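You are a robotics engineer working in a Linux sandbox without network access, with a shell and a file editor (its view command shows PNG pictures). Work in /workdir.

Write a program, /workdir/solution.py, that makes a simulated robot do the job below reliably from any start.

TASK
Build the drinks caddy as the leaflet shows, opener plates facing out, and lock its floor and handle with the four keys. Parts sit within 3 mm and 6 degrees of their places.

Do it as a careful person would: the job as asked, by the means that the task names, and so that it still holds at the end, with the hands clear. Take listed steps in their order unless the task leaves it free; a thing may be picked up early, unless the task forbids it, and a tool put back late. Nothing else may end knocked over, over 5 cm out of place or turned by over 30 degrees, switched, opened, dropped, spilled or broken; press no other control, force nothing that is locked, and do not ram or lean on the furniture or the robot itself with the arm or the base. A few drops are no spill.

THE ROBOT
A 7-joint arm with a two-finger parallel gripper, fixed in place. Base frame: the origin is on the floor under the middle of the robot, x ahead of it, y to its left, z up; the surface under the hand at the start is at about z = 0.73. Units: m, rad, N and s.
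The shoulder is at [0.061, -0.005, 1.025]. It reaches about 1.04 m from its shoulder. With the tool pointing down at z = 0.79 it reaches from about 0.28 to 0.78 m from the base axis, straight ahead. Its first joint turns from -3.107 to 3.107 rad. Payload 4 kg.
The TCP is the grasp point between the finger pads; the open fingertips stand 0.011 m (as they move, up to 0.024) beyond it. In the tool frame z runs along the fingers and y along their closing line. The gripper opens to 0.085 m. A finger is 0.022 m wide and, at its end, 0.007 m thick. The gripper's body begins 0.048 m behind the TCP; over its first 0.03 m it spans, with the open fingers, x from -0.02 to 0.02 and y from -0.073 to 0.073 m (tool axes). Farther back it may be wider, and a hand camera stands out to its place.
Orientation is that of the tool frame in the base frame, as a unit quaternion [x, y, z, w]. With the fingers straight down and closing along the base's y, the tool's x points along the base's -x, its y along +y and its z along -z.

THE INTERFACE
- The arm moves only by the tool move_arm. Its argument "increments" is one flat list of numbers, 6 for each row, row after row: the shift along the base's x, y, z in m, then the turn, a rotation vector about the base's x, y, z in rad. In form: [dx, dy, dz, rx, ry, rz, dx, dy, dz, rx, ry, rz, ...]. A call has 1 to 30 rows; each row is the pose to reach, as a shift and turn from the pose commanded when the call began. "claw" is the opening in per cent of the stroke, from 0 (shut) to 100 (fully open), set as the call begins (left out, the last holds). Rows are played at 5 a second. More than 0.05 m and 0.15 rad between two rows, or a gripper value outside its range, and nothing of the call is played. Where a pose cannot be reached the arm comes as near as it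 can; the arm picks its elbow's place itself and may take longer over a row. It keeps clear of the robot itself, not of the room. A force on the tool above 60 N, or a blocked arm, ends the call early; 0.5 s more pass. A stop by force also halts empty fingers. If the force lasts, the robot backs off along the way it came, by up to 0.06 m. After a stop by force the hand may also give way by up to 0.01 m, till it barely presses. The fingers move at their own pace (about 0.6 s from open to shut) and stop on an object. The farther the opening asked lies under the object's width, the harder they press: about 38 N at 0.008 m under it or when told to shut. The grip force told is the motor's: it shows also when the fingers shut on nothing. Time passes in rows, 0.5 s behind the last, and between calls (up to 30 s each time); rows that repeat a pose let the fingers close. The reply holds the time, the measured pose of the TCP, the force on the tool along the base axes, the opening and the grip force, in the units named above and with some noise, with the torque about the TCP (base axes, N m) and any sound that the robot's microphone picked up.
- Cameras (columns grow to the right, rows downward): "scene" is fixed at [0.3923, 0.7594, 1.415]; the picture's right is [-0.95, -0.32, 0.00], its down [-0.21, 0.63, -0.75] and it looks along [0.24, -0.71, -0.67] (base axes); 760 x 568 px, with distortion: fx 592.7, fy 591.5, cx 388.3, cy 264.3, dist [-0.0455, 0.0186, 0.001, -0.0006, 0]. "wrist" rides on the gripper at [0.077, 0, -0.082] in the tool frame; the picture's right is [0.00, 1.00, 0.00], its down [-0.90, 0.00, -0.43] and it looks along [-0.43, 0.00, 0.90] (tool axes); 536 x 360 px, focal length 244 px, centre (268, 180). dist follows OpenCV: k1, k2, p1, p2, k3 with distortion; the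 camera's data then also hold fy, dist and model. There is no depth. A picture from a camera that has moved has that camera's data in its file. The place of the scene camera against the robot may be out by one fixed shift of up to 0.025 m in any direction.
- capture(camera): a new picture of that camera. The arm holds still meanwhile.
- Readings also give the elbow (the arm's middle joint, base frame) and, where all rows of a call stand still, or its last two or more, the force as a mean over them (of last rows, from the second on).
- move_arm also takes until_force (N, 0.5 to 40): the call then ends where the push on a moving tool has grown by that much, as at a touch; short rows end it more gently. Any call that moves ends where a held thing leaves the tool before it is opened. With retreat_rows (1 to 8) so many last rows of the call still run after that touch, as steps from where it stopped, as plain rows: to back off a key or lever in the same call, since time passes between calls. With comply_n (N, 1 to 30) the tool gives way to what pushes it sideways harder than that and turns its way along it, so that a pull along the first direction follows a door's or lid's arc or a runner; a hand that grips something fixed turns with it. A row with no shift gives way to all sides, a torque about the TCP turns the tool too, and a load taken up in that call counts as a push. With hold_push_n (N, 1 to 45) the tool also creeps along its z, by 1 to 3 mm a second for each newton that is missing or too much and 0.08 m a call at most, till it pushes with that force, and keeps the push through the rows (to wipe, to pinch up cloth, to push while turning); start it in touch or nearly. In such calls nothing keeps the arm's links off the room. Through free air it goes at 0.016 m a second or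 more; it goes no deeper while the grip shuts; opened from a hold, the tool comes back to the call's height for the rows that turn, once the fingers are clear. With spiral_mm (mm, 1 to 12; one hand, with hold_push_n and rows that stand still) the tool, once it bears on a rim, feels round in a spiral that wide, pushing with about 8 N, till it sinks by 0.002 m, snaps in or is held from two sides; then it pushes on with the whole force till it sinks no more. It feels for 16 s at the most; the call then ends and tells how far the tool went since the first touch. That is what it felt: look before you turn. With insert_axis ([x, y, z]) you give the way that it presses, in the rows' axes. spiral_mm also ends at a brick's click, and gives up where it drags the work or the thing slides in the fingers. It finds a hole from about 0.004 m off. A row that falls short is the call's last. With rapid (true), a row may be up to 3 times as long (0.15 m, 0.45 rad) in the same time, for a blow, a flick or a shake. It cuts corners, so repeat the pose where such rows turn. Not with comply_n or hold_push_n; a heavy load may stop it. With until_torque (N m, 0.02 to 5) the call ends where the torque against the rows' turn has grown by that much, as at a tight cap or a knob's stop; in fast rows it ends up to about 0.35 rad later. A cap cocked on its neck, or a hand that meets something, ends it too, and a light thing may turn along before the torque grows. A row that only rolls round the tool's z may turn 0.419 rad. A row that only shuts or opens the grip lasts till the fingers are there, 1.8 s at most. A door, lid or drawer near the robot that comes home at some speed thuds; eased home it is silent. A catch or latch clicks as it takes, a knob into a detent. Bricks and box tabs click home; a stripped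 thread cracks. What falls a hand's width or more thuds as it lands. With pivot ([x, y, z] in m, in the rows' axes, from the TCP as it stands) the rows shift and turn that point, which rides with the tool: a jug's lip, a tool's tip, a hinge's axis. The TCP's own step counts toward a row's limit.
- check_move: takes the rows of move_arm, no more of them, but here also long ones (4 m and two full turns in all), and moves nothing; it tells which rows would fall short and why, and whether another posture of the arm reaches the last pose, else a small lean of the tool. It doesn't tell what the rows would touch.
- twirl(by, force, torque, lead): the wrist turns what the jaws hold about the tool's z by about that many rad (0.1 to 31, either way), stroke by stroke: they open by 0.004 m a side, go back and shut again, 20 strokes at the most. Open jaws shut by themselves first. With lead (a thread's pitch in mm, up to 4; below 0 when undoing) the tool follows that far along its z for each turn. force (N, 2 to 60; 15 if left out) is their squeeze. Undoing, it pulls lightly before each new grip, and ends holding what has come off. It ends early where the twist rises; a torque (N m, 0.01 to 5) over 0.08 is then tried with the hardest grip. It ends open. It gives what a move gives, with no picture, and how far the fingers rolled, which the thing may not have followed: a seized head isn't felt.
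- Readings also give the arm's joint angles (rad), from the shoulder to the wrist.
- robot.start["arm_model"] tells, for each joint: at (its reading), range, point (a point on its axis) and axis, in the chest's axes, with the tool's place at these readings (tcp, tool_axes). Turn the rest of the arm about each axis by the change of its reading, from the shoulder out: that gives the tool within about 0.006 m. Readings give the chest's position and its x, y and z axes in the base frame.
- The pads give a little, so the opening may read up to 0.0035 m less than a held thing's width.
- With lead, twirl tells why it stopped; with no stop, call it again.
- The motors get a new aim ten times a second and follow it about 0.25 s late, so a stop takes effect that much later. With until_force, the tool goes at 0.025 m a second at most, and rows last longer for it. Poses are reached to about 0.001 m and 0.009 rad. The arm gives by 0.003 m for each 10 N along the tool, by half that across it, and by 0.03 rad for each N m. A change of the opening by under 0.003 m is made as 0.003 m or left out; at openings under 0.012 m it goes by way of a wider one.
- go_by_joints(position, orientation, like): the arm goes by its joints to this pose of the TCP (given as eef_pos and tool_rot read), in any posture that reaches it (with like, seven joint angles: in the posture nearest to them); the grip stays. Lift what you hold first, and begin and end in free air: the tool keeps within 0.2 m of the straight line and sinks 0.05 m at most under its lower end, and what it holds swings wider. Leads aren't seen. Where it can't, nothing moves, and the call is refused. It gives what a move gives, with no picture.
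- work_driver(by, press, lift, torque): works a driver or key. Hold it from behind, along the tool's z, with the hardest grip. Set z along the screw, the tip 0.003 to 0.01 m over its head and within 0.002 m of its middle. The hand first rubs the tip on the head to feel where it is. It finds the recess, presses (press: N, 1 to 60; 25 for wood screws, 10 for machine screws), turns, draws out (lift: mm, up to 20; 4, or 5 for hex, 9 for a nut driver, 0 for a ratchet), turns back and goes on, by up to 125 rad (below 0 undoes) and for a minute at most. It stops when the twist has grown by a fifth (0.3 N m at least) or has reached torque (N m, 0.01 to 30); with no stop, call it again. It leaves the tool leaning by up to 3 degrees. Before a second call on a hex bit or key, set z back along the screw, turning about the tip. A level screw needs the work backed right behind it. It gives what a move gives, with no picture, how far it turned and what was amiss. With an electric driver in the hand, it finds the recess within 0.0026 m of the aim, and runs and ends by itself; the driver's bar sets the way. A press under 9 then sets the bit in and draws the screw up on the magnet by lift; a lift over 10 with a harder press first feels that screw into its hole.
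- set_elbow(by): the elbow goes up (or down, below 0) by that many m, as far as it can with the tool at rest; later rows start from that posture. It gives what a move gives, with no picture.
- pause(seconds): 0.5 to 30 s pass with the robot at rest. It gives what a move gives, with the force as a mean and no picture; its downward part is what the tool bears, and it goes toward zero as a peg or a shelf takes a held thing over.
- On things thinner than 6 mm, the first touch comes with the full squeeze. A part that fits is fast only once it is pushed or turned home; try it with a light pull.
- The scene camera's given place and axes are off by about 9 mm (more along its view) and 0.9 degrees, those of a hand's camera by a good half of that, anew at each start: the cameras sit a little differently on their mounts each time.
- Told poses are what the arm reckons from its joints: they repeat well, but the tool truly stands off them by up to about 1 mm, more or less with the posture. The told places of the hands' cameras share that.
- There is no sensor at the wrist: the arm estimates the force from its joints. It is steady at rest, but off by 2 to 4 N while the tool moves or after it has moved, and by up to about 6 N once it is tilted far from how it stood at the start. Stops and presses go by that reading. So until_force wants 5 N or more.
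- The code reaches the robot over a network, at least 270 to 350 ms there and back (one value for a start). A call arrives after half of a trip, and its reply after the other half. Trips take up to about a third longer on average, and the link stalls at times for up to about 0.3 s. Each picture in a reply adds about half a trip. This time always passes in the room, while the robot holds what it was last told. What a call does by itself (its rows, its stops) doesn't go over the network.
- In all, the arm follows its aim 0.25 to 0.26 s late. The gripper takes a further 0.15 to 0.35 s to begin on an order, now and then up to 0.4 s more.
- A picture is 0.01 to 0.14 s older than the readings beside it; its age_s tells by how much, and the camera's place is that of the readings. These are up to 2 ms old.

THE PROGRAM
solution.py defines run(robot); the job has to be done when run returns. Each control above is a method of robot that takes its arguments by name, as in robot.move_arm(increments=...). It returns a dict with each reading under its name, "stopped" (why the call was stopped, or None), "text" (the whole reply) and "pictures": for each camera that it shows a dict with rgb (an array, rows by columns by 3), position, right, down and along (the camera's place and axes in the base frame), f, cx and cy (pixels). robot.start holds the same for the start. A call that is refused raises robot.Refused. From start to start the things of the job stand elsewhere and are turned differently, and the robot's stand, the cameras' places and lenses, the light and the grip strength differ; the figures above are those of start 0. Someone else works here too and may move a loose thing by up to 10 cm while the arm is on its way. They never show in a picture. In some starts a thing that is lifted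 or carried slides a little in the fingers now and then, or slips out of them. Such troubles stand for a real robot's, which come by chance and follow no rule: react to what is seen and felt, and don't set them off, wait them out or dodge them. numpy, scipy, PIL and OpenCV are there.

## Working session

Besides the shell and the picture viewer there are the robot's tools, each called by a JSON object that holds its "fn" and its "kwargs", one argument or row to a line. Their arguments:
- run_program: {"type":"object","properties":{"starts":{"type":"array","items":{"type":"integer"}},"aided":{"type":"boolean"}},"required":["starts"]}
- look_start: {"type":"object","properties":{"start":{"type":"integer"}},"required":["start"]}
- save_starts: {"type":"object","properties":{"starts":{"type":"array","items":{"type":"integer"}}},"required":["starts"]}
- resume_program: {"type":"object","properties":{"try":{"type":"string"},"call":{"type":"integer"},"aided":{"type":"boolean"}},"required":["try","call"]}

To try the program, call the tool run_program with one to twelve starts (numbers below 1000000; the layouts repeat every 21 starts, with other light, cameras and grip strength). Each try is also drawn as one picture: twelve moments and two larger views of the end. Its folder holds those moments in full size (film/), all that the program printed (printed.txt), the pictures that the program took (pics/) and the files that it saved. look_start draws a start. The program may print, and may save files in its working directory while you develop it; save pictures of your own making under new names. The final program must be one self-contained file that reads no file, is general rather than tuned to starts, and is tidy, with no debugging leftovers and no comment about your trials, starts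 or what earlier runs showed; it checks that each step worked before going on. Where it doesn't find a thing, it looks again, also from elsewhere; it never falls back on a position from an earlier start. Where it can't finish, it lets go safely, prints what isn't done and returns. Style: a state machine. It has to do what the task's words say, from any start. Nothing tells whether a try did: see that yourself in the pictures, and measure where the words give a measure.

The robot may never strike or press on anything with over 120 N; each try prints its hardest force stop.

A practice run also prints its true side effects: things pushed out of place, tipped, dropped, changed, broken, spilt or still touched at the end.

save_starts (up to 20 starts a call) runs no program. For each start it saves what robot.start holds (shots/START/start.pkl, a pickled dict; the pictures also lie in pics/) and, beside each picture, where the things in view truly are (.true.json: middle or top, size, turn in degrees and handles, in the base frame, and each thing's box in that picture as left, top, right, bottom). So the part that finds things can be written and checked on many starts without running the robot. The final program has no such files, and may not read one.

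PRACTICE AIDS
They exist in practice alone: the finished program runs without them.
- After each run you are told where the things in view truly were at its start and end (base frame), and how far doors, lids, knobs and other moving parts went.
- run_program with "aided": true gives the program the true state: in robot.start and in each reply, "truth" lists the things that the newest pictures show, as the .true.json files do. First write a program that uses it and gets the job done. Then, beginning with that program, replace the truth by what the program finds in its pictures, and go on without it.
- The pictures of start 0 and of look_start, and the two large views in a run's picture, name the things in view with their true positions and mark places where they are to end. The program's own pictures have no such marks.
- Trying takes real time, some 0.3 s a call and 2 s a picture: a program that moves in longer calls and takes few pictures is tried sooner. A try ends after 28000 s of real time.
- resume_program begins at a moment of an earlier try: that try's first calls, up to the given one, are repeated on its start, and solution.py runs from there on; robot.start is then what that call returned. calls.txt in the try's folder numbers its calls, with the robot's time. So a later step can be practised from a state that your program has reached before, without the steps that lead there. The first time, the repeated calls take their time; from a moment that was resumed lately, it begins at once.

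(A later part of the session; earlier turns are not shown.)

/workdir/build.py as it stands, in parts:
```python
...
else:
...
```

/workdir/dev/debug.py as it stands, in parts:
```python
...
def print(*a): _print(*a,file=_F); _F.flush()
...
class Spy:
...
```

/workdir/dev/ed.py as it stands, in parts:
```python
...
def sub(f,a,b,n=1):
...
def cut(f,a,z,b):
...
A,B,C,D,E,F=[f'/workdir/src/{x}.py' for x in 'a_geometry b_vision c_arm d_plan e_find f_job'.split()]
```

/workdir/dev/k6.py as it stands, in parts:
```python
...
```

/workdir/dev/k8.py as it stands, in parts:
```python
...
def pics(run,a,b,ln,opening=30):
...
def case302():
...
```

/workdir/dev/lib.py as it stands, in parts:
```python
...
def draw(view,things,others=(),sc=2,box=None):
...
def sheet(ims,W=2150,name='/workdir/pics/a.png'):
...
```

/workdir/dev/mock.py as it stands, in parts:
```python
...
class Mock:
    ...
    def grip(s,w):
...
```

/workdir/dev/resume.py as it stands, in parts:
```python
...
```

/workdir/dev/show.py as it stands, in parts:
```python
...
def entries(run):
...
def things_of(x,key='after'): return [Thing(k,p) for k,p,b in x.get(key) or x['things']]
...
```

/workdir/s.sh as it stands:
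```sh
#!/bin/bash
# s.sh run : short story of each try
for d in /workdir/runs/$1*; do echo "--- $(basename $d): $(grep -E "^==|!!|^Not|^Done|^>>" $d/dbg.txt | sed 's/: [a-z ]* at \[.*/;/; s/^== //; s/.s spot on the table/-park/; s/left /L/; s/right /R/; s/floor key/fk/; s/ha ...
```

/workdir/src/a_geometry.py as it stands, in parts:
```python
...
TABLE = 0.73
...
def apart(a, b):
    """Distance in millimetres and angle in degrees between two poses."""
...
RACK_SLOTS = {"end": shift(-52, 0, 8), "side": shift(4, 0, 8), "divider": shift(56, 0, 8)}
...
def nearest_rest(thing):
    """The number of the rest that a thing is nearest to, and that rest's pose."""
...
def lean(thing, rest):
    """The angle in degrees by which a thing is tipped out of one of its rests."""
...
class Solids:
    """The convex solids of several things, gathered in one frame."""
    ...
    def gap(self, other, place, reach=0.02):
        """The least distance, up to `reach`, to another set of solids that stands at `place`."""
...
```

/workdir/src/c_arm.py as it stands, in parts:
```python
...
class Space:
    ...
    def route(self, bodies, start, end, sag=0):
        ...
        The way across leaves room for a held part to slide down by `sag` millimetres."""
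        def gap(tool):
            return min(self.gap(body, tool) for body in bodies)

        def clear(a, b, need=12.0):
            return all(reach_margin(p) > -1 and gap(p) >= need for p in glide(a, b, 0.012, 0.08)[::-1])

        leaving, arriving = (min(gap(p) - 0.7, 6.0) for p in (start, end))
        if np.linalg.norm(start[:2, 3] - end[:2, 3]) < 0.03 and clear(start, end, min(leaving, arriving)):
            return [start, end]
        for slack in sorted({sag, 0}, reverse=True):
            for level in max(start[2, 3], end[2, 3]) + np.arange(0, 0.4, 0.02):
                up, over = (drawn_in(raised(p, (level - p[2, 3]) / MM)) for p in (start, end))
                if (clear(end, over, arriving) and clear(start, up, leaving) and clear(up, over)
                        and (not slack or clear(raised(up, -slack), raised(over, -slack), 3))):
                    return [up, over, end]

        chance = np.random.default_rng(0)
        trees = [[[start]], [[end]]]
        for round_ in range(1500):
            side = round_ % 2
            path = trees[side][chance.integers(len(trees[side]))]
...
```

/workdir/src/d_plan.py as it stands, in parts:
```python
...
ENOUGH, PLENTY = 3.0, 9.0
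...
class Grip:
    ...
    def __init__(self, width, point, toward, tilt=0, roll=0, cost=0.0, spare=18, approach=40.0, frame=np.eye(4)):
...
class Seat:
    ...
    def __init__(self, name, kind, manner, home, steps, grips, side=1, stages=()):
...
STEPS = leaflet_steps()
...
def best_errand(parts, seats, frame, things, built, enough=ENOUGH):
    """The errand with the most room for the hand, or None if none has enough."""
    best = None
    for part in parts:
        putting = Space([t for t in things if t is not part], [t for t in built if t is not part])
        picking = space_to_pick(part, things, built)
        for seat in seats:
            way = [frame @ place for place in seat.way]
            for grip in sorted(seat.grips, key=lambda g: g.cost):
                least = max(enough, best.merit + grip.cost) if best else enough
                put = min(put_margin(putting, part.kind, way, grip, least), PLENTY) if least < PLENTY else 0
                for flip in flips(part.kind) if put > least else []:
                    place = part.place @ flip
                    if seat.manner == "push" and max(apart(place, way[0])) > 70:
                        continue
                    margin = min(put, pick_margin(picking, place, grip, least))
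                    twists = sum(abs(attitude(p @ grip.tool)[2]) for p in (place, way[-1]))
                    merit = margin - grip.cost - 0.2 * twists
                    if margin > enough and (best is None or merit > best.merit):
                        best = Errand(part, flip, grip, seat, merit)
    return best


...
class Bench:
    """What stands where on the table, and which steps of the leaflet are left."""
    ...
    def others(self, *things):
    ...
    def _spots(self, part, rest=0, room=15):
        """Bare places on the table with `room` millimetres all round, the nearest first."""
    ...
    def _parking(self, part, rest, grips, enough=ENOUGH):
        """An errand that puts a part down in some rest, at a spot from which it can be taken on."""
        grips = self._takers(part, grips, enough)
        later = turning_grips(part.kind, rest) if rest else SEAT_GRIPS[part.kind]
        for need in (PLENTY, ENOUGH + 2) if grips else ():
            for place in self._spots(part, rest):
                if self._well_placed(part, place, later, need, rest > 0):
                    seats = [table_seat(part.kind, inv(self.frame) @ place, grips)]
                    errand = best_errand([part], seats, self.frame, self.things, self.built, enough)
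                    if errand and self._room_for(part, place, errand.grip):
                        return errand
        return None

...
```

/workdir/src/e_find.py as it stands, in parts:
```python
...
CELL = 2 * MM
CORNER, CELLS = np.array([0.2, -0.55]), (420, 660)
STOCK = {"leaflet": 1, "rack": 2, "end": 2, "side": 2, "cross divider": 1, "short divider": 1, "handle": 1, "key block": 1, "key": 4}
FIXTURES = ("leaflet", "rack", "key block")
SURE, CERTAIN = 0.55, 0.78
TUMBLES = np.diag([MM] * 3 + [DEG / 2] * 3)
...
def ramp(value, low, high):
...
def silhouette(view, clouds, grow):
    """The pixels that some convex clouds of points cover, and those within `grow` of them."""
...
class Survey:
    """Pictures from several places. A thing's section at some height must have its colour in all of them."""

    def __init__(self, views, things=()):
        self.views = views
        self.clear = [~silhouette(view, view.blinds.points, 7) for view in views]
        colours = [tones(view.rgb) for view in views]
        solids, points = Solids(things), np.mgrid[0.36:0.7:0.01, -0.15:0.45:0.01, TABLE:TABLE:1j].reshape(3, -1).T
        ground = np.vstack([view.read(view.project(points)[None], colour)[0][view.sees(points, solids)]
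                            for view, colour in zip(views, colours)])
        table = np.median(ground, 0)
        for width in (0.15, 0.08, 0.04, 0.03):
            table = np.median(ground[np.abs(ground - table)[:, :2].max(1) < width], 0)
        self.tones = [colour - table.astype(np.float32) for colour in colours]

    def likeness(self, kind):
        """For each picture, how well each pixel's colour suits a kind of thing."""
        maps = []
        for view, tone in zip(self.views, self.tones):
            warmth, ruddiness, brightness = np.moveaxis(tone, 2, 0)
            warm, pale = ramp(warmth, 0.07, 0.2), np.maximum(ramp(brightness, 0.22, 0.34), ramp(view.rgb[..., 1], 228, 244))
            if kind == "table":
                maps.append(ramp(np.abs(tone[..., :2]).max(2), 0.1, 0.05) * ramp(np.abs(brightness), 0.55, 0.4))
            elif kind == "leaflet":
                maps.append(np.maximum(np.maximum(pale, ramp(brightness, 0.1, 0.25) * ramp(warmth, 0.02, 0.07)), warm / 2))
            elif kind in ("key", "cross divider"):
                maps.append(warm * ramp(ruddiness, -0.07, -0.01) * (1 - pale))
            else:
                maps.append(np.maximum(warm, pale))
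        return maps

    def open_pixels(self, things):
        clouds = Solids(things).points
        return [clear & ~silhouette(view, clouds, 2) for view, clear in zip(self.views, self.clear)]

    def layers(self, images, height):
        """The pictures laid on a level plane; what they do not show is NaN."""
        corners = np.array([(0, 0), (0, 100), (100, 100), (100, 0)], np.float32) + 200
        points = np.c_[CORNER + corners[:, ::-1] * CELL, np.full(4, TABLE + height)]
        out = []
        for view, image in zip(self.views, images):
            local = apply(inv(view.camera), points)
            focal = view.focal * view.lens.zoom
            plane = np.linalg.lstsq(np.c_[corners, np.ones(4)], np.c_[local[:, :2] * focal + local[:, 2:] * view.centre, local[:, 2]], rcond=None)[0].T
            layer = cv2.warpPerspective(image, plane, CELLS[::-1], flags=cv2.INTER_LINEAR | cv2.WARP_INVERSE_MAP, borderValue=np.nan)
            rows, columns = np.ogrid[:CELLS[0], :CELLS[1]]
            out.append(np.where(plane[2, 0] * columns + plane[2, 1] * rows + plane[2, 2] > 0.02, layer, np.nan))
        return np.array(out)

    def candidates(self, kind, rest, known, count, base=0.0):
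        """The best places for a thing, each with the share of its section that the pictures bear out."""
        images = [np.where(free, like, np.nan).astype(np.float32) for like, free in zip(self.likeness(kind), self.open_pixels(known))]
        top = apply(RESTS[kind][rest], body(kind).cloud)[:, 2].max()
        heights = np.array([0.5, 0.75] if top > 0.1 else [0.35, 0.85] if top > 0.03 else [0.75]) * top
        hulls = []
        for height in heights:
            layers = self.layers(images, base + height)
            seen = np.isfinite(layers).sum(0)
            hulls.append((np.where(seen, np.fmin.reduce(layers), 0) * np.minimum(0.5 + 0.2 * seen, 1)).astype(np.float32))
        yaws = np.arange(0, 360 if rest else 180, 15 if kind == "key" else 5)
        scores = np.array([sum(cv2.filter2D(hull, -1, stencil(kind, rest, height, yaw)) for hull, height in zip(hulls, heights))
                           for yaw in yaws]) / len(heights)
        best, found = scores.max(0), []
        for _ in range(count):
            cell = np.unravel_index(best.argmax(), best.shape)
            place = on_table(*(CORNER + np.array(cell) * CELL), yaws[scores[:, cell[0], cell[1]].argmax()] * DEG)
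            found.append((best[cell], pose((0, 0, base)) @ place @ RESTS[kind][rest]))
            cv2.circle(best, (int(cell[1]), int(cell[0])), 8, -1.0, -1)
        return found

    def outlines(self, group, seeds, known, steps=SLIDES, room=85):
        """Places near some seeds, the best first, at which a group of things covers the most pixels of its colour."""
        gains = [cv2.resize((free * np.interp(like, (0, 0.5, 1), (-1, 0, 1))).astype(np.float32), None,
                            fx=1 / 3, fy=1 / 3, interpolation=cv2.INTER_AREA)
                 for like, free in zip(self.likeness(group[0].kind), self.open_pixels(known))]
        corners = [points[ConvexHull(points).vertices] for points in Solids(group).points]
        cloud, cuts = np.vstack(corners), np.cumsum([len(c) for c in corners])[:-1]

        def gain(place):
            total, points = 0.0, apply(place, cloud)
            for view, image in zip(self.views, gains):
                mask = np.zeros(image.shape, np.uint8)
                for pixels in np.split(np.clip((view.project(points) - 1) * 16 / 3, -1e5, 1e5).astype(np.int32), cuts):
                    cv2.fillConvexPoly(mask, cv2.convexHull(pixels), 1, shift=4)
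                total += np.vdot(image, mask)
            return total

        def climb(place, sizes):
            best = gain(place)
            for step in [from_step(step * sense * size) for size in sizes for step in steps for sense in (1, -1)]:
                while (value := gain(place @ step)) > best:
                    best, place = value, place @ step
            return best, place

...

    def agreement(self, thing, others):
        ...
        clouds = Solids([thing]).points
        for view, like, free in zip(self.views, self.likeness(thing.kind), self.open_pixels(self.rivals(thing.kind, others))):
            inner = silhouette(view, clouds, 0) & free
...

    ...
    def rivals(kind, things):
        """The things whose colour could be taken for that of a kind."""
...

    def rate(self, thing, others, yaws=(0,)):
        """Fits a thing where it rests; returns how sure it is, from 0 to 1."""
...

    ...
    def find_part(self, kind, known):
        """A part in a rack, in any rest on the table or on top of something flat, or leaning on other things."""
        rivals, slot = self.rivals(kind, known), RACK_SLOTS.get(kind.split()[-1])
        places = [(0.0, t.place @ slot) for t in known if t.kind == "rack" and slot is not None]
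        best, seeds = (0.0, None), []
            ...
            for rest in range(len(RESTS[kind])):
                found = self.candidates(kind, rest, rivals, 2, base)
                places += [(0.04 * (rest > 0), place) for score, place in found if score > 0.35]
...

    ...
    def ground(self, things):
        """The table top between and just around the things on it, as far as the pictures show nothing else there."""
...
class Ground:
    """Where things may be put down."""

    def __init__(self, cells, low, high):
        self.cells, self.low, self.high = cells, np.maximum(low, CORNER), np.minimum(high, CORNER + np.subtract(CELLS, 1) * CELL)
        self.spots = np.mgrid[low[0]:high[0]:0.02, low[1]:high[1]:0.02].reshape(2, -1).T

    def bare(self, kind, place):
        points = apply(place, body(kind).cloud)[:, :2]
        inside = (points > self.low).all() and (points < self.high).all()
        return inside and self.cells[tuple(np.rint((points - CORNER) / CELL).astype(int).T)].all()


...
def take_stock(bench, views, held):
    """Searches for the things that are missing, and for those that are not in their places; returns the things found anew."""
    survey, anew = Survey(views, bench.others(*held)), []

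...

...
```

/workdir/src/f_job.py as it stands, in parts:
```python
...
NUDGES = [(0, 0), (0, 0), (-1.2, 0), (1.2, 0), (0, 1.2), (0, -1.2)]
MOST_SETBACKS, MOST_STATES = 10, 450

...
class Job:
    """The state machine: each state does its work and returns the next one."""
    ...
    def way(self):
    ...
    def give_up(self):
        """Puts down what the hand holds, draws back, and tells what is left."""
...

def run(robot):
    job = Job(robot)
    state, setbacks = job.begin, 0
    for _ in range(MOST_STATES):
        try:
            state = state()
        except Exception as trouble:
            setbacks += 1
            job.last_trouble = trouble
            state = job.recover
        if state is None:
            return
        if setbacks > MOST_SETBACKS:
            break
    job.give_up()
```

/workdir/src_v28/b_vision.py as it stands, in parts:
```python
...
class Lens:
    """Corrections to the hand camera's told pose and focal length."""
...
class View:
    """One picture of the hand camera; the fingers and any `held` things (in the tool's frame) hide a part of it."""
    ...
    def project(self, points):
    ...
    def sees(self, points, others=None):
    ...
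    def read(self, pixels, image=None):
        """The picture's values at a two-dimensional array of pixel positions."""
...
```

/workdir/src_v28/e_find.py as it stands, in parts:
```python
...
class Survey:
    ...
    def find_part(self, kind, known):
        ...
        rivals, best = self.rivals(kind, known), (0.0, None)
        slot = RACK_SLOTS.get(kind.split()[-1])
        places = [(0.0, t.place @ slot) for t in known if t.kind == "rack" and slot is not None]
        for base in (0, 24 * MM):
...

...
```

View /workdir/pics/a.png

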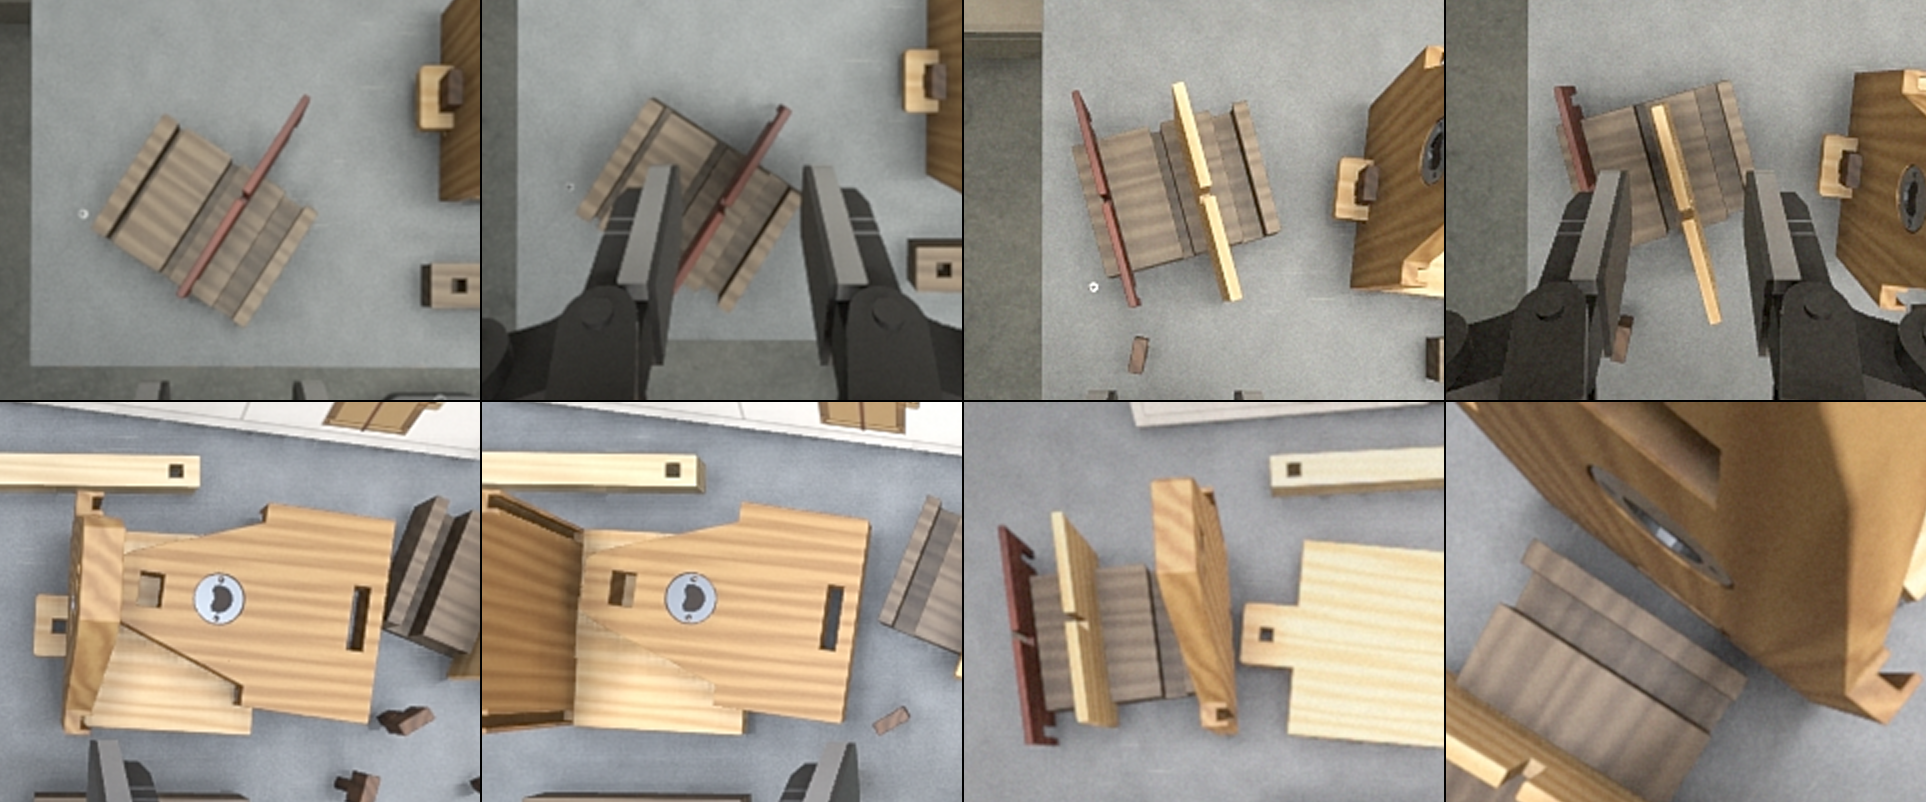

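```bash
cd /workdir/dev; cat ed.py; grep -n "def stub_ground" -A6 lib.py; cat > e19.py <<'E'
from ed import *
sub(E,'''    def __init__(self, views, things=()):
        self.views = views
''','''    def __init__(self, views, things=(), ground=None):
        self.views, self.astray = views, ground.astray if ground else 0
''')
cut(E,'    def open_pixels(self, things):','    def layers(self','''    def evidence(self, kind, known, aloft=False):
        """The same, with NaN where the hand or a known thing is in the way.

        Flat things do not hide what lies `aloft`: it shows against racks by its hue, and against pale wood by half."""
        dull = [t for t in known if aloft and t.kind in ("rack", "key block")]
        pale = [t for t in known if aloft and t.kind in ("floor", "handle") and t.place[2, 3] < TABLE + 0.02]
        clouds = [Solids(things).points for things in (dull, pale, [t for t in known if t not in dull + pale])]
        images = []
        for view, clear, tone, like in zip(self.views, self.clear, self.tones, self.likeness(kind)):
            on_dull, on_pale, hidden = (silhouette(view, points, 2) for points in clouds)
            like = np.where(on_dull, like * ramp(np.abs(cv2.blur(tone[..., 1], (3, 3))), 0.03, 0.06), like)
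            like = np.where(on_pale & (kind not in DARK), np.minimum(like, 0.5), like)
            images.append(np.where(clear & ~hidden, like, np.nan).astype(np.float32))
        return images

''')
sub(E,'elif kind in ("key", "cross divider"):','elif kind in DARK:')
sub(E,'FIXTURES = ("leaflet", "rack", "key block")\n','FIXTURES, DARK = ("leaflet", "rack", "key block"), ("key", "cross divider")\n')
sub(E,'''        images = [np.where(free, like, np.nan).astype(np.float32) for like, free in zip(self.likeness(kind), self.open_pixels(known))]
''','''        images = self.evidence(kind, known, base > 0.02)
''')
sub(E,'''            hulls.append((np.where(seen, np.fmin.reduce(layers), 0) * np.minimum(0.5 + 0.2 * seen, 1)).astype(np.float32))''',
'''            least = np.take_along_axis(np.sort(layers, 0), seen[None] // 7, 0)[0]
            hulls.append((np.nan_to_num(least) * np.minimum(0.5 + 0.2 * seen, 1)).astype(np.float32))''')
sub(E,'best, found = scores.max(0), []','best, found = scores.max(0) - np.float32(0.4) * self.astray, []')
sub(E,'''        gains = [cv2.resize((free * np.interp(like, (0, 0.5, 1), (-1, 0, 1))).astype(np.float32), None,
                            fx=1 / 3, fy=1 / 3, interpolation=cv2.INTER_AREA)
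                 for like, free in zip(self.likeness(group[0].kind), self.open_pixels(known))]
''','''        gains = [cv2.resize(np.nan_to_num(2 * image - 1), None, fx=1 / 3, fy=1 / 3, interpolation=cv2.INTER_AREA)
                 for image in self.evidence(group[0].kind, known, steps is TUMBLES)]
''')
cut(E,'''        for view, like, free in zip(self.views, self.likeness(thing.kind)''','    def rate(self','''        for view, image in zip(self.views, self.evidence(thing.kind, others, np.vstack(clouds)[:, 2].min() > TABLE + 0.02)):
            inner, ring = silhouette(view, clouds, 0), silhouette(view, clouds, 5) & ~silhouette(view, clouds, 2)
            sums += [[np.nansum(image[part]), np.isfinite(image[part]).sum()] for part in (inner, ring)]
        return sums[0, 0] / sums[0, 1] - sums[1, 0] / sums[1, 1]

''')
sub(E,'''        rivals, slot = self.rivals(kind, known), RACK_SLOTS.get(kind.split()[-1])
''','''        slot = RACK_SLOTS.get(kind.split()[-1])
''')
sub(E,'self.candidates(kind, rest, rivals, 2, base)','self.candidates(kind, rest, known, 2, base)')
sub(E,'''        images = [np.where(free, like, np.nan).astype(np.float32)
                  for like, free in zip(self.likeness("table"), self.open_pixels(things))]
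        layers = self.layers(images, 0.0)
''','''        layers = self.layers(self.evidence("table", things), 0.0)
''')
sub(E,'''    """Where things may be put down."""
''','''    """Where things may be put down, and the cells that are `astray`: too far off for a part to get there."""
''')
sub(E,'''        self.spots = np.mgrid[low[0]:high[0]:0.02, low[1]:high[1]:0.02].reshape(2, -1).T
''','''        self.spots = np.mgrid[low[0]:high[0]:0.02, low[1]:high[1]:0.02].reshape(2, -1).T
        points = CORNER + np.indices(CELLS).transpose(1, 2, 0) * CELL
        beyond = ((points < self.low - (0.05, 0.15)) | (points > self.high + (0.05, 0.15))).any(2)
        self.astray = beyond | (cv2.dilate(cells, np.ones((21, 21), np.uint8)) == 0)
''')
sub(E,'Survey(views, bench.others(*held)), []','Survey(views, bench.others(*held), bench.ground), []')
sub(C,'''        if np.linalg.norm(start[:2, 3] - end[:2, 3]) < 0.03 and clear(start, end, min(leaving, arriving)):
''','''        near = np.linalg.norm(start[:2, 3] - end[:2, 3]) < 0.03
        if near and gap(start) > 0 and clear(start, end, min(leaving, arriving) if apart(start, end)[1] < 20 else 12):
''')
sub(C,'clear(start, up, leaving) and clear(up, over)','clear(start, up, leaving) and gap(up) > 9 and clear(up, over)')
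E
python e19.py; cat > k10.py <<'E'
from k8 import *
from k6 import stock
import k6
def first_ground(run):
    L=entries(run); i=next(k for k,x in enumerate(L) if x['state']=='approach'); x=L[i]; ln=Lens(); ln.mount=x['mount']; ln.zoom=x['zoom']
    T=things_of(x,'things'); return Survey([View(e['picture'],e['opening'],ln) for e in L[:8]],T[:1]).ground(T)
def case(a):
    r,i,j=a.split(':'); L=entries(r); x=L[int(i)]; ln=Lens(); ln.mount=x['mount']; ln.zoom=x['zoom']
    V=[View(e['picture'],e['opening'],ln) for e in L[int(i):int(j)+1]]
    B=Bench(); B.things=things_of(x,'things'); B.built=[t for t,e in zip(B.things,x['things']) if e[2]]; B.ground=first_ground(r)
    return B,V,L[int(i):int(j)+1]
if __name__=='__main__':
  ims=[]
  for a in sys.argv[1:]:
    if a=='302': B,ln=case302(); V=pics('030_start302',498,511,ln); B.ground=first_ground('031_start302'); L=[]
    else: B,V,L=case(a)
    t0=time.time()
    try: new=take_stock(B,V,[])
    except Trouble as t: print('TROUBLE',t); new=[]
    for t in new:
        c=Solids([t]).cloud; m=(c.min(0)+c.max(0))/2
        T=[q for x in L for q in x['truth'] or [] if t.kind in q['name'] and 'yaw' in q]; q=min(T,key=lambda q:np.linalg.norm(q['centre']-m),default=None)
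        print(a,t.kind,m.round(3).tolist(),'rest',nearest_rest(t)[0],round(lean(t,nearest_rest(t)[0])),'truth',q and (q['centre'],q['tilt']),f'{time.time()-t0:.0f}s')
        for v in sorted(V,key=lambda v:-v.sees(c).sum())[:2]:
            u=v.project(c).mean(0); x0,y0=int(np.clip(u[0]-120,0,296)),int(np.clip(u[1]-100,0,160))
            ims.append(draw(v,new,B.others(*new),box=(x0,y0,x0+240,y0+200)))
  if ims: sheet(ims,W=1940)
E
(OMP_NUM_THREADS=1 python k10.py 302 029_start200:80:85 029_start203:32:37 > /tmp/a.txt 2>&1 &  OMP_NUM_THREADS=1 python k10.py 029_start205:32:37 029_start202:19:24 > /tmp/b.txt 2>&1; wait); grep -v "try .* 0\.[0-4]" /tmp/a.txt /tmp/b.txt -h | cut -c1-200
```

```text
import re
def sub(f,a,b,n=1):
    s=open(f).read(); assert s.count(a)>=1,(f,a); open(f,'w').write(s.replace(a,b) if n==0 else s.replace(a,b,n))
def cut(f,a,z,b):
    s=open(f).read(); i=s.index(a); j=s.index(z,i); open(f,'w').write(s[:i]+b+s[j:])
A,B,C,D,E,F=[f'/workdir/src/{x}.py' for x in 'a_geometry b_vision c_arm d_plan e_find f_job'.split()]
72:def stub_ground(T):
73-    p=Solids([t for t in T if t.kind!='leaflet']).cloud[:,:2]
74-    return Ground(np.ones(CELLS,np.uint8),p.min(0),np.vstack([p]+[t.place[:2,3] for t in T if t.kind=='leaflet']).max(0))
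75-def layouts(_c={}):
76-    """layout -> (things, ground) from true places and the real ground map"""
77-    import os
78-    f='/workdir/dev/layouts.pkl'
      try key 0.81 [ 0.68 -0.02  0.74] [-1.  0.  0.]
      try key 0.61 [ 0.69 -0.01  0.77] [ 0.  0. -1.]
302 key [0.697, -0.007, 0.736] rest 2 0 truth None 3s
029_start200:80:85 cross divider [0.531, 0.46, 0.778] rest 0 0 truth ([0.53, 0.461, 0.78], 0) 11s
029_start203:32:37 side [0.539, 0.453, 0.79] rest 0 0 truth ([0.539, 0.452, 0.792], 0) 11s
      try end 0.7 [ 0.53 -0.11  0.77] [-1.  0.  0.]
      try end 0.7 [ 0.53 -0.11  0.76] [1. 0. 0.]
      plate [0.67  nan]
029_start205:32:37 end [0.535, -0.01, 0.764] rest 2 0 truth ([0.543, -0.006, 0.763], 90) 12s
      plate [ 0.58 -0.  ]
029_start202:19:24 end [0.58, 0.193, 0.836] rest 0 0 truth ([0.58, 0.193, 0.836], 0) 10s
```

```bash
cd /workdir/dev; cat > e20.py <<'E'
from ed import *
s=open(F).read(); i=s.index('def run(robot):')
open(F,'w').write(s[:i]+'''def run(robot):
    job = Job(robot)
    state, steps_left, setbacks, states = job.begin, len(STEPS), 0, 0
    while state and setbacks <= MOST_SETBACKS and states <= MOST_STATES:
        try:
            state = state()
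        except Exception as trouble:
            setbacks += 1
            job.last_trouble = trouble
            state = job.recover
        states += 1
        if len(job.bench.steps) < steps_left:
            steps_left, setbacks, states = len(job.bench.steps), 0, 0
    if state:
        job.give_up()
''')
sub(F,'MOST_SETBACKS, MOST_STATES = 10, 450','# What one step of the leaflet may take before the job is given up.\nMOST_SETBACKS, MOST_STATES = 9, 200')
sub(D,'merit = margin - grip.cost - 0.2 * twists','merit = margin - grip.cost - 0.2 * twists - apart(place, way[0])[0] / 400')
sub(D,'''            for place in self._spots(part, rest):
''','''            for place in self._spots(part, rest, 30 if rest and need == PLENTY else 15):
''')
E
python e20.py; cat > force.py <<'E'

# ---- practice only: drop parts on purpose
import random
CHANCE={'end':0.45,'side':0.45,'cross divider':0.5,'short divider':0.5,'handle':0.4}
_sg=Spy.__getattr__
def _forced(s,n):
    f=_sg(s,n)
    if n!='move_arm': return f
    def g(**k):
        j=JOB[0]; D=s.__dict__
        if 'rng' not in D: D['rng']=random.Random(repr(s.start['joint angles'])); D['seen']=set(); D['when']=None
        if j is not None and j.bench.steps and j.bench.steps[0][0].manner=='push' and j.hold is None: print('>> practice over'); raise SystemExit
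        if j is not None and j.hold is not None and j.dbg in('lift','carry') and j.errand.seat.manner!='park':
            if j.errand.seat.name not in D['seen']:
                D['seen'].add(j.errand.seat.name)
                D['when']=s.t+D['rng'].uniform(1,7) if D['rng'].random()<CHANCE.get(j.errand.part.kind,0) else None
            rows=len(k['increments'])//6
            if D['when'] is not None and D['when']<=s.t+0.4+0.2*rows:
                f(increments=k['increments'][:6*int(np.clip((D['when']-s.t-0.4)/0.2,1,rows))]); D['when']=None
                f(increments=[0.]*6,claw=(j.errand.grip.width+8)/0.852); print('!! DROPPED',j.errand.part.kind)
                return dict(f(increments=[0.]*6,claw=0),stopped='dropped')
        else: D['when']=None
        return f(**k)
    return g
Spy.__getattr__=_forced
_rec=Job.recover
def _recover(self):
    t=str(self.last_trouble); self.same=getattr(self,'same',0)+1 if t==getattr(self,'prev',None) and 'dropped' not in t else 0; self.prev=t
    if self.same>=1 and ('no way' in t or 'seen' in t) or self.same>=2: print('>> stuck:',t); raise SystemExit
    return _rec(self)
Job.recover=_recover
E
cd ..; python build.py dev/force.py; cd dev; OMP_NUM_THREADS=1 timeout 200 python mock.py 3 2>&1 | tail -3
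```

```text
2362 lines
>> practice over

mock 3 334 calls 45 s
```

{"fn": "run_program", "kwargs": {
  "starts": [210,211,212,213,214,215,216,217],
  "aided": true
}}

```text
start 210: the program ran to its end; ended at 787 s after 385 calls; force stops 0; side effects: none; picture: runs/032_start210/film.png
truly, at the start (base frame, m): caddy floor middle [0.659, 0.154, 0.742], turned -105.0 degrees; caddy end middle [0.59, 0.358, 0.844], turned 53.0 degrees; caddy side middle [0.623, 0.402, 0.774], turned -127.0 degrees; cross divider middle [0.655, 0.444, 0.762], turned -127.0 degrees; caddy end middle [0.674, -0.133, 0.844], turned -115.0 degrees; caddy side middle [0.65, -0.184, 0.774], turned -115.0 degrees; short divider middle [0.628, -0.231, 0.762], turned -115.0 degrees; caddy handle middle [0.804, 0.083, 0.739], turned 84.0 degrees; tusk key middle [0.539, -0.084, 0.751], turned 93.0 degrees; tusk key middle [0.518, -0.002, 0.751], turned 122.0 degrees; tusk key middle [0.727, -0.038, 0.751], turned -85.0 degrees; tusk key middle [0.614, -0.018, 0.751], turned 36.0 degrees; key block middle [0.518, 0.12, 0.742], turned -90.0 degrees
truly, at the end (base frame, m): caddy floor middle [0.646, 0.152, 0.742], turned -92.0 degrees; caddy end middle [0.648, 0.23, 0.836], turned 88.0 degrees; caddy side middle [0.718, 0.151, 0.79], turned -2.0 degrees; cross divider middle [0.647, 0.154, 0.802], turned -92.0 degrees; caddy end middle [0.644, 0.073, 0.836], turned -92.0 degrees; caddy side middle [0.574, 0.156, 0.79], turned -2.0 degrees; short divider middle [0.647, 0.153, 0.802], turned -2.0 degrees; caddy handle middle [0.644, 0.073, 0.911], turned 88.0 degrees; tusk key middle [0.539, -0.084, 0.751], turned 93.0 degrees; tusk key middle [0.649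, 0.244, 0.753], turned -92.0 degrees; key block middle [0.518, 0.12, 0.742], turned -90.0 degrees; board rack middle [0.652, -0.18, 0.743], turned -115.0 degrees; caddy leaflet middle [0.966, 0.191, 0.863], turned -92.0 degrees; end rack middle [0.621, 0.399, 0.743], turned -127.0 degrees
>> practice over

start 211: the program ran to its end; ended at 714 s after 348 calls; force stops 0; side effects: none; picture: runs/032_start211/film.png
truly, at the start (base frame, m): caddy floor middle [0.56, 0.07, 0.742], turned -102.0 degrees; caddy end middle [0.49, 0.378, 0.844], turned 89.0 degrees; caddy side middle [0.491, 0.434, 0.774], turned -91.0 degrees; cross divider middle [0.492, 0.486, 0.762], turned -91.0 degrees; caddy end middle [0.614, -0.124, 0.844], turned -93.0 degrees; caddy side middle [0.611, -0.18, 0.774], turned -93.0 degrees; short divider middle [0.608, -0.232, 0.762], turned -93.0 degrees; caddy handle middle [0.643, 0.368, 0.739], turned -80.0 degrees; tusk key middle [0.44, 0.31, 0.751], turned 69.0 degrees; tusk key middle [0.374, 0.329, 0.751], turned 132.0 degrees; tusk key middle [0.424, 0.031, 0.751], turned 42.0 degrees; tusk key middle [0.349, -0.051, 0.751], turned 25.0 degrees; key block middle [0.368, 0.12, 0.742], turned -90.0 degrees; caddy leaflet middle [0.813, 0.158, 0.863], turned -89.0 degrees; end rack middle [0.491, 0.43, 0.743], turned -91.0 degrees; board rack middle [0.611, -0.176, 0.743], turned -93.0 degrees
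truly, at the end (base frame, m): caddy floor middle [0.564, 0.068, 0.742], turned -102.0 degrees; caddy end middle [0.582, 0.145, 0.836], turned 78.0 degrees; caddy side middle [0.495, 0.085, 0.79], turned -12.0 degrees; cross divider middle [0.566, 0.07, 0.802], turned -102.0 degrees; caddy end middle [0.548, -0.008, 0.836], turned -102.0 degrees; caddy side middle [0.636, 0.054, 0.79], turned -12.0 degrees; short divider middle [0.566, 0.069, 0.802], turned -12.0 degrees; caddy handle middle [0.548, -0.008, 0.911], turned -102.0 degrees; tusk key middle [0.584, 0.159, 0.753], turned 78.0 degrees; tusk key middle [0.424, 0.031, 0.751], turned 42.0 degrees; tusk key middle [0.349, -0.051, 0.751], turned 25.0 degrees; board rack middle [0.611, -0.176, 0.743], turned -93.0 degrees; key block middle [0.368, 0.12, 0.742], turned -90.0 degrees; caddy leaflet middle [0.813, 0.158, 0.863], turned -89.0 degrees; oil bottle middle [0.658, -0.43, 0.767], turned -90.0 degrees
>> practice over

start 212: the program ran to its end; ended at 454 s after 241 calls; force stops 0; side effects: none; picture: runs/032_start212/film.png
truly, at the start (base frame, m): caddy floor middle [0.609, 0.081, 0.742], turned -81.0 degrees; caddy end middle [0.615, 0.319, 0.844], turned 65.0 degrees; caddy side middle [0.638, 0.37, 0.774], turned -115.0 degrees; cross divider middle [0.66, 0.417, 0.762], turned -115.0 degrees; caddy end middle [0.714, -0.186, 0.844], turned -104.0 degrees; caddy side middle [0.7, -0.24, 0.774], turned -104.0 degrees; short divider middle [0.687, -0.29, 0.762], turned -104.0 degrees; caddy handle middle [0.747, 0.075, 0.739], turned -89.0 degrees; tusk key middle [0.624, -0.114, 0.751], turned 67.0 degrees; tusk key middle [0.666, 0.242, 0.751], turned -67.0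 degrees; tusk key middle [0.503, -0.144, 0.751], turned 119.0 degrees; tusk key middle [0.528, 0.239, 0.751], turned -164.0 degrees; key block middle [0.468, 0.07, 0.742], turned -90.0 degrees; end rack middle [0.637, 0.366, 0.743], turned -115.0 degrees
truly, at the end (base frame, m): caddy floor middle [0.607, 0.078, 0.742], turned -82.0 degrees; caddy end middle [0.595, 0.155, 0.836], turned 98.0 degrees; caddy side middle [0.645, 0.396, 0.774], turned -115.0 degrees; cross divider middle [0.66, 0.418, 0.762], turned -115.0 degrees; caddy end middle [0.618, 0.001, 0.836], turned -82.0 degrees; caddy side middle [0.7, -0.24, 0.774], turned -104.0 degrees; short divider middle [0.687, -0.29, 0.762], turned -104.0 degrees; caddy handle middle [0.556, -0.222, 0.739], turned -90.0 degrees; tusk key middle [0.62, -0.013, 0.753], turned 98.0 degrees; tusk key middle [0.716, 0.259, 0.751], turned -90.0 degrees; tusk key middle [0.503, -0.144, 0.751], turned 119.0 degrees; tusk key middle [0.593, 0.17, 0.753], turned -82.0 degrees; end rack middle [0.637, 0.366, 0.743], turned -115.0 degrees; key block middle [0.468, 0.07, 0.742], turned -90.0 degrees; caddy leaflet middle [0.885, 0.115, 0.863], turned -91.0 degrees
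>> stuck: the cross divider is not to be seen

start 213: the program ran to its end; ended at 907 s after 462 calls; force stops 0; side effects: none; picture: runs/032_start213/film.png
truly, at the start (base frame, m): caddy floor middle [0.572, 0.143, 0.742], turned -90.0 degrees; caddy end middle [0.563, 0.386, 0.844], turned 100.0 degrees; caddy side middle [0.554, 0.441, 0.774], turned -80.0 degrees; cross divider middle [0.546, 0.492, 0.762], turned -80.0 degrees; caddy end middle [0.535, -0.097, 0.844], turned -97.0 degrees; caddy side middle [0.528, -0.153, 0.774], turned -97.0 degrees; short divider middle [0.522, -0.204, 0.762], turned -97.0 degrees; caddy handle middle [0.693, 0.16, 0.739], turned -87.0 degrees; tusk key middle [0.433, -0.036, 0.751], turned 148.0 degrees; tusk key middle [0.399, 0.427, 0.751], turned 9.0 degrees; tusk key middle [0.42, -0.075, 0.751], turned 96.0 degrees; tusk key middle [0.616, -0.029, 0.751], turned 84.0 degrees; key block middle [0.418, 0.12, 0.742], turned -90.0 degrees; board rack middle [0.529, -0.149, 0.743], turned -97.0 degrees; end rack middle [0.555, 0.437, 0.743], turned -80.0 degrees; caddy leaflet middle [0.828, 0.096, 0.863], turned -89.0 degrees
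truly, at the end (base frame, m): caddy floor middle [0.574, 0.142, 0.742], turned -89.0 degrees; caddy end middle [0.573, 0.221, 0.836], turned 91.0 degrees; caddy side middle [0.646, 0.145, 0.79], turned 1.0 degrees; cross divider middle [0.575, 0.144, 0.802], turned -89.0 degrees; caddy end middle [0.576, 0.064, 0.836], turned -89.0 degrees; caddy side middle [0.502, 0.142, 0.79], turned 1.0 degrees; short divider middle [0.575, 0.144, 0.802], turned 1.0 degrees; caddy handle middle [0.577, 0.064, 0.911], turned -89.0 degrees; tusk key middle [0.433, -0.036, 0.751], turned 148.0 degrees; tusk key middle [0.572, 0.235, 0.753], turned -89.0 degrees; tusk key middle [0.626, -0.049, 0.751], turned 176.0 degrees; board rack middle [0.529, -0.149, 0.743], turned -97.0 degrees; key block middle [0.418, 0.12, 0.742], turned -90.0 degrees; caddy leaflet middle [0.828, 0.096, 0.863], turned -89.0 degrees
>> practice over

start 214: the program ran to its end; ended at 383 s after 178 calls; force stops 0; side effects: caddy end1 is still touched; picture: runs/032_start214/film.png
truly, at the start (base frame, m): caddy floor middle [0.557, 0.245, 0.742], turned -90.0 degrees; caddy end middle [0.564, 0.441, 0.844], turned 84.0 degrees; caddy side middle [0.57, 0.497, 0.774], turned -96.0 degrees; cross divider middle [0.576, 0.549, 0.762], turned -96.0 degrees; caddy end middle [0.577, -0.023, 0.844], turned -87.0 degrees; caddy side middle [0.58, -0.079, 0.774], turned -87.0 degrees; short divider middle [0.583, -0.131, 0.762], turned -87.0 degrees; caddy handle middle [0.69, 0.212, 0.739], turned -81.0 degrees; tusk key middle [0.431, 0.413, 0.751], turned 130.0 degrees; tusk key middle [0.564, 0.039, 0.751], turned -167.0 degrees; tusk key middle [0.383, 0.047, 0.751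], turned -106.0 degrees; tusk key middle [0.472, 0.07, 0.751], turned 2.0 degrees; board rack middle [0.58, -0.075, 0.743], turned -87.0 degrees; key block middle [0.418, 0.22, 0.742], turned -90.0 degrees
truly, at the end (base frame, m): caddy floor middle [0.555, 0.244, 0.754], turned -89.0 degrees; caddy end middle [0.544, 0.307, 0.762], turned 91.0 degrees; caddy side middle [0.57, 0.497, 0.774], turned -96.0 degrees; cross divider middle [0.575, 0.549, 0.762], turned -96.0 degrees; caddy end middle [0.558, 0.371, 0.866], turned 82.0 degrees; caddy side middle [0.58, -0.079, 0.774], turned -87.0 degrees; short divider middle [0.583, -0.131, 0.762], turned -87.0 degrees; caddy handle middle [0.69, 0.212, 0.739], turned -81.0 degrees; tusk key middle [0.431, 0.413, 0.751], turned 130.0 degrees; tusk key middle [0.546, 0.049, 0.751], turned 140.0 degrees; tusk key middle [0.383, 0.047, 0.751], turned -106.0 degrees; tusk key middle [0.465, 0.05, 0.751], turned -39.0 degrees; end rack middle [0.57, 0.493, 0.743], turned -96.0 degrees; key block middle [0.418, 0.22, 0.742], turned -90.0 degrees; caddy leaflet middle [0.874, 0.269, 0.863], turned -79.0 degrees
>> stuck: the floor is not where it was

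start 215: the program ran to its end; ended at 393 s after 198 calls; force stops 0; side effects: none; picture: runs/032_start215/film.png
truly, at the start (base frame, m): caddy floor middle [0.613, 0.22, 0.742], turned -90.0 degrees; caddy end middle [0.602, 0.458, 0.844], turned 126.0 degrees; caddy side middle [0.569, 0.503, 0.774], turned -54.0 degrees; cross divider middle [0.538, 0.545, 0.762], turned -54.0 degrees; caddy end middle [0.537, 0.022, 0.844], turned -95.0 degrees; caddy side middle [0.533, -0.034, 0.774], turned -95.0 degrees; short divider middle [0.529, -0.085, 0.762], turned -95.0 degrees; caddy handle middle [0.731, 0.208, 0.739], turned 89.0 degrees; tusk key middle [0.761, 0.374, 0.751], turned -41.0 degrees; tusk key middle [0.581, 0.363, 0.751], turned 11.0 degrees; tusk key middle [0.505, 0.169, 0.751], turned 149.0 degrees; tusk key middle [0.618, -0.132, 0.751], turned -92.0 degrees; board rack middle [0.533, -0.03, 0.743], turned -95.0 degrees; key block middle [0.468, 0.22, 0.742], turned -90.0 degrees; polishing cloth middle [0.58, -0.38, 0.751], its own corners [[0.492, -0.346, 0.739], [0.539, -0.389, 0.732], [0.542, -0.433, 0.755], [0.703, -0.293, 0.731]], 28% lying open; oil bottle middle [0.758, -0.33, 0.767], turned -90.0 degrees
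truly, at the end (base frame, m): caddy floor middle [0.599, 0.214, 0.742], turned -90.0 degrees; caddy end middle [0.598, 0.292, 0.836], turned 91.0 degrees; caddy side middle [0.569, 0.503, 0.774], turned -54.0 degrees; cross divider middle [0.538, 0.545, 0.762], turned -54.0 degrees; caddy end middle [0.563, 0.156, 0.763], turned -98.0 degrees; caddy side middle [0.533, -0.034, 0.774], turned -95.0 degrees; short divider middle [0.529, -0.085, 0.762], turned -95.0 degrees; caddy handle middle [0.736, 0.143, 0.739], turned 90.0 degrees; tusk key middle [0.761, 0.374, 0.751], turned -41.0 degrees; tusk key middle [0.496, 0.403, 0.751], turned -6.0 degrees; tusk key middle [0.454, 0.105, 0.736], turned 17.0 degrees; tusk key middle [0.618, -0.132, 0.751], turned -92.0 degrees; end rack middle [0.571, 0.5, 0.743], turned -54.0 degrees; key block middle [0.468, 0.22, 0.742], turned -90.0 degrees
>> stuck: there is no way to stand the fallen end up

start 216: the program ran to its end; ended at 966 s after 476 calls; force stops 0; side effects: none; picture: runs/032_start216/film.png
truly, at the start (base frame, m): caddy floor middle [0.546, 0.154, 0.742], turned -96.0 degrees; caddy end middle [0.478, 0.45, 0.844], turned 86.0 degrees; caddy side middle [0.482, 0.506, 0.774], turned -94.0 degrees; cross divider middle [0.486, 0.558, 0.762], turned -94.0 degrees; caddy end middle [0.567, -0.015, 0.844], turned -84.0 degrees; caddy side middle [0.574, -0.071, 0.774], turned -84.0 degrees; short divider middle [0.579, -0.122, 0.762], turned -84.0 degrees; caddy handle middle [0.689, 0.235, 0.739], turned -96.0 degrees; tusk key middle [0.558, 0.371, 0.751], turned 142.0 degrees; tusk key middle [0.426, 0.359, 0.751], turned -131.0 degrees; tusk key middle [0.398, 0.089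, 0.751], turned -99.0 degrees; tusk key middle [0.695, 0.065, 0.751], turned -94.0 degrees; board rack middle [0.573, -0.067, 0.743], turned -84.0 degrees; key block middle [0.418, 0.22, 0.742], turned -90.0 degrees
truly, at the end (base frame, m): caddy floor middle [0.552, 0.165, 0.742], turned -96.0 degrees; caddy end middle [0.561, 0.243, 0.836], turned 83.0 degrees; caddy side middle [0.482, 0.175, 0.79], turned -6.0 degrees; cross divider middle [0.553, 0.168, 0.802], turned -97.0 degrees; caddy end middle [0.544, 0.088, 0.836], turned -97.0 degrees; caddy side middle [0.625, 0.159, 0.79], turned -6.0 degrees; short divider middle [0.553, 0.168, 0.802], turned -6.0 degrees; caddy handle middle [0.545, 0.094, 0.911], turned 84.0 degrees; tusk key middle [0.558, 0.371, 0.751], turned 142.0 degrees; tusk key middle [0.563, 0.258, 0.753], turned -96.0 degrees; tusk key middle [0.398, 0.089, 0.751], turned -99.0 degrees; key block middle [0.418, 0.22, 0.742], turned -90.0 degrees; board rack middle [0.573, -0.067, 0.743], turned -84.0 degrees; caddy leaflet middle [0.873, 0.303, 0.863], turned -82.0 degrees; end rack middle [0.481, 0.502, 0.743], turned -94.0 degrees
>> practice over

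start 217: the program ran to its end; ended at 684 s after 345 calls; force stops 0; side effects: none; picture: runs/032_start217/film.png
truly, at the start (base frame, m): caddy floor middle [0.574, 0.125, 0.742], turned -93.0 degrees; caddy end middle [0.557, 0.362, 0.844], turned 74.0 degrees; caddy side middle [0.572, 0.416, 0.774], turned -106.0 degrees; cross divider middle [0.586, 0.466, 0.762], turned -106.0 degrees; caddy end middle [0.605, -0.123, 0.844], turned -70.0 degrees; caddy side middle [0.625, -0.176, 0.774], turned -70.0 degrees; short divider middle [0.643, -0.225, 0.762], turned -70.0 degrees; caddy handle middle [0.72, 0.152, 0.739], turned -91.0 degrees; tusk key middle [0.395, -0.023, 0.751], turned 131.0 degrees; tusk key middle [0.388, 0.302, 0.751], turned 83.0 degrees; tusk key middle [0.581, 0.273, 0.751], turned 98.0 degrees; tusk key middle [0.466, -0.052, 0.751], turned -169.0 degrees; key block middle [0.418, 0.12, 0.742], turned -90.0 degrees; end rack middle [0.571, 0.412, 0.743], turned -106.0 degrees
truly, at the end (base frame, m): caddy floor middle [0.575, 0.125, 0.742], turned -95.0 degrees; caddy end middle [0.582, 0.203, 0.836], turned 85.0 degrees; caddy side middle [0.504, 0.133, 0.79], turned -5.0 degrees; cross divider middle [0.575, 0.127, 0.802], turned -95.0 degrees; caddy end middle [0.568, 0.048, 0.836], turned -94.0 degrees; caddy side middle [0.647, 0.121, 0.79], turned -5.0 degrees; short divider middle [0.575, 0.127, 0.802], turned -4.0 degrees; caddy handle middle [0.568, 0.047, 0.911], turned -94.0 degrees; tusk key middle [0.395, -0.023, 0.751], turned 131.0 degrees; tusk key middle [0.388, 0.302, 0.751], turned 83.0 degrees; tusk key middle [0.567, 0.033, 0.753], turned 86.0 degrees; key block middle [0.418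, 0.12, 0.742], turned -90.0 degrees; board rack middle [0.623, -0.172, 0.743], turned -70.0 degrees; caddy leaflet middle [0.853, 0.187, 0.863], turned -89.0 degrees
>> practice over
```

```bash
cd /workdir; ./s.sh 032 900 | sed 's/!! [a-z]* : arm did not get to its pose (dropped)//g'; for r in 212 214 215; do grep -n "DROPPED\|picture\|trouble" runs/032_start$r/dbg.txt | grep -A46 DROPPED | sed 's/.*picture /p/; s/.*!! //' | tr '\n' ' '; echo; done
```

```text
--- 032_start210: handle-park; key-park; floor's site; Lend; Rend; Lfk; Rfk; far side; near side; !! DROPPED side  near side; cross; short; h1; !! DROPPED handle  h1; handle; >> practice over 
--- 032_start211: Lend; Rend; Lfk; Rfk; !! retry key keeps sliding in fingers far side; near side; cross; !! DROPPED cross  cross; short; !! DROPPED short  short; h1; handle; >> practice over 
--- 032_start212: handle-park;  2 key-park; Lend; Rend; Lfk; !! retry key keeps sliding in fingers Rfk; far side; !! DROPPED side   2 !! list_things : cross is not to be seen >> stuck: cross is not to be seen 
--- 032_start213: handle-park; key-park; Lend; Rend; Lfk; !! carry : arm did not get to its pose (stopped in row 12: held thing Lthe tool; commanded pose is now measured one)  2 key-park; Lfk; Rfk; far side; !! carry : arm did not get to its pose (stopped in row 6: held thing Lthe tool; commanded pose is now measured one) far side; near side; !! DROPPED side  near side; cross; short; h1; !! DROPPED handle  h1; handle; >> practice over 
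--- 032_start214:  2 key-park; Lend; !! DROPPED end  Lend;  3 !! stand_end : floor is not where it was >> stuck: floor is not where it was 
--- 032_start215: handle-park; !! approach : handle is not where it was  2 key-park; handle-park; floor's site; Lend; Rend; !! DROPPED end   2 !! choose : there is no way to stand fallen end up >> stuck: there is no way to stand fallen end up 
--- 032_start216: handle-park; floor's site; Lend; !! DROPPED end  Lend; Rend; Lfk; Rfk; far side; near side; cross;  3 !! retry cross does not go in !! carry : arm did not get to its pose (stopped in row 4: held thing Lthe tool; commanded pose is now measured one) cross; short; h1; !! DROPPED handle  handle-park; h1; handle; >> practice over 
--- 032_start217: key-park; Lend; !! DROPPED end  Lend; handle-park; Rend; Lfk; key-park; Rfk; far side; near side; cross; short; h1; handle; >> practice over 
DROPPED side trouble in carry : the arm did not get to its pose (dropped) p48 p49 p50 p51 p52 p53 p54 p55 trouble in list_things : the cross divider is not to be seen p56 p57 p58 p59 p60 p61 p62 trouble in list_things : the cross divider is not to be seen 
DROPPED end trouble in carry : the arm did not get to its pose (dropped) p18 p19 p20 p21 p22 p23 p24 p25 p26 p27 p28 trouble in stand_end : the floor is not where it was p29 p30 p31 p32 p33 p34 p35 p36 p37 p38 p39 p40 trouble in stand_end : the floor is not where it was p41 p42 p43 p44 p45 p46 p47 p48 p49 p50 trouble in stand_end : the floor is not where it was 
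DROPPED end trouble in carry : the arm did not get to its pose (dropped) p39 p40 p41 p42 p43 p44 p45 p46 p47 p48 trouble in choose : there is no way to stand the fallen end up p49 p50 p51 p52 p53 p54 trouble in choose : there is no way to stand the fallen end up 
```

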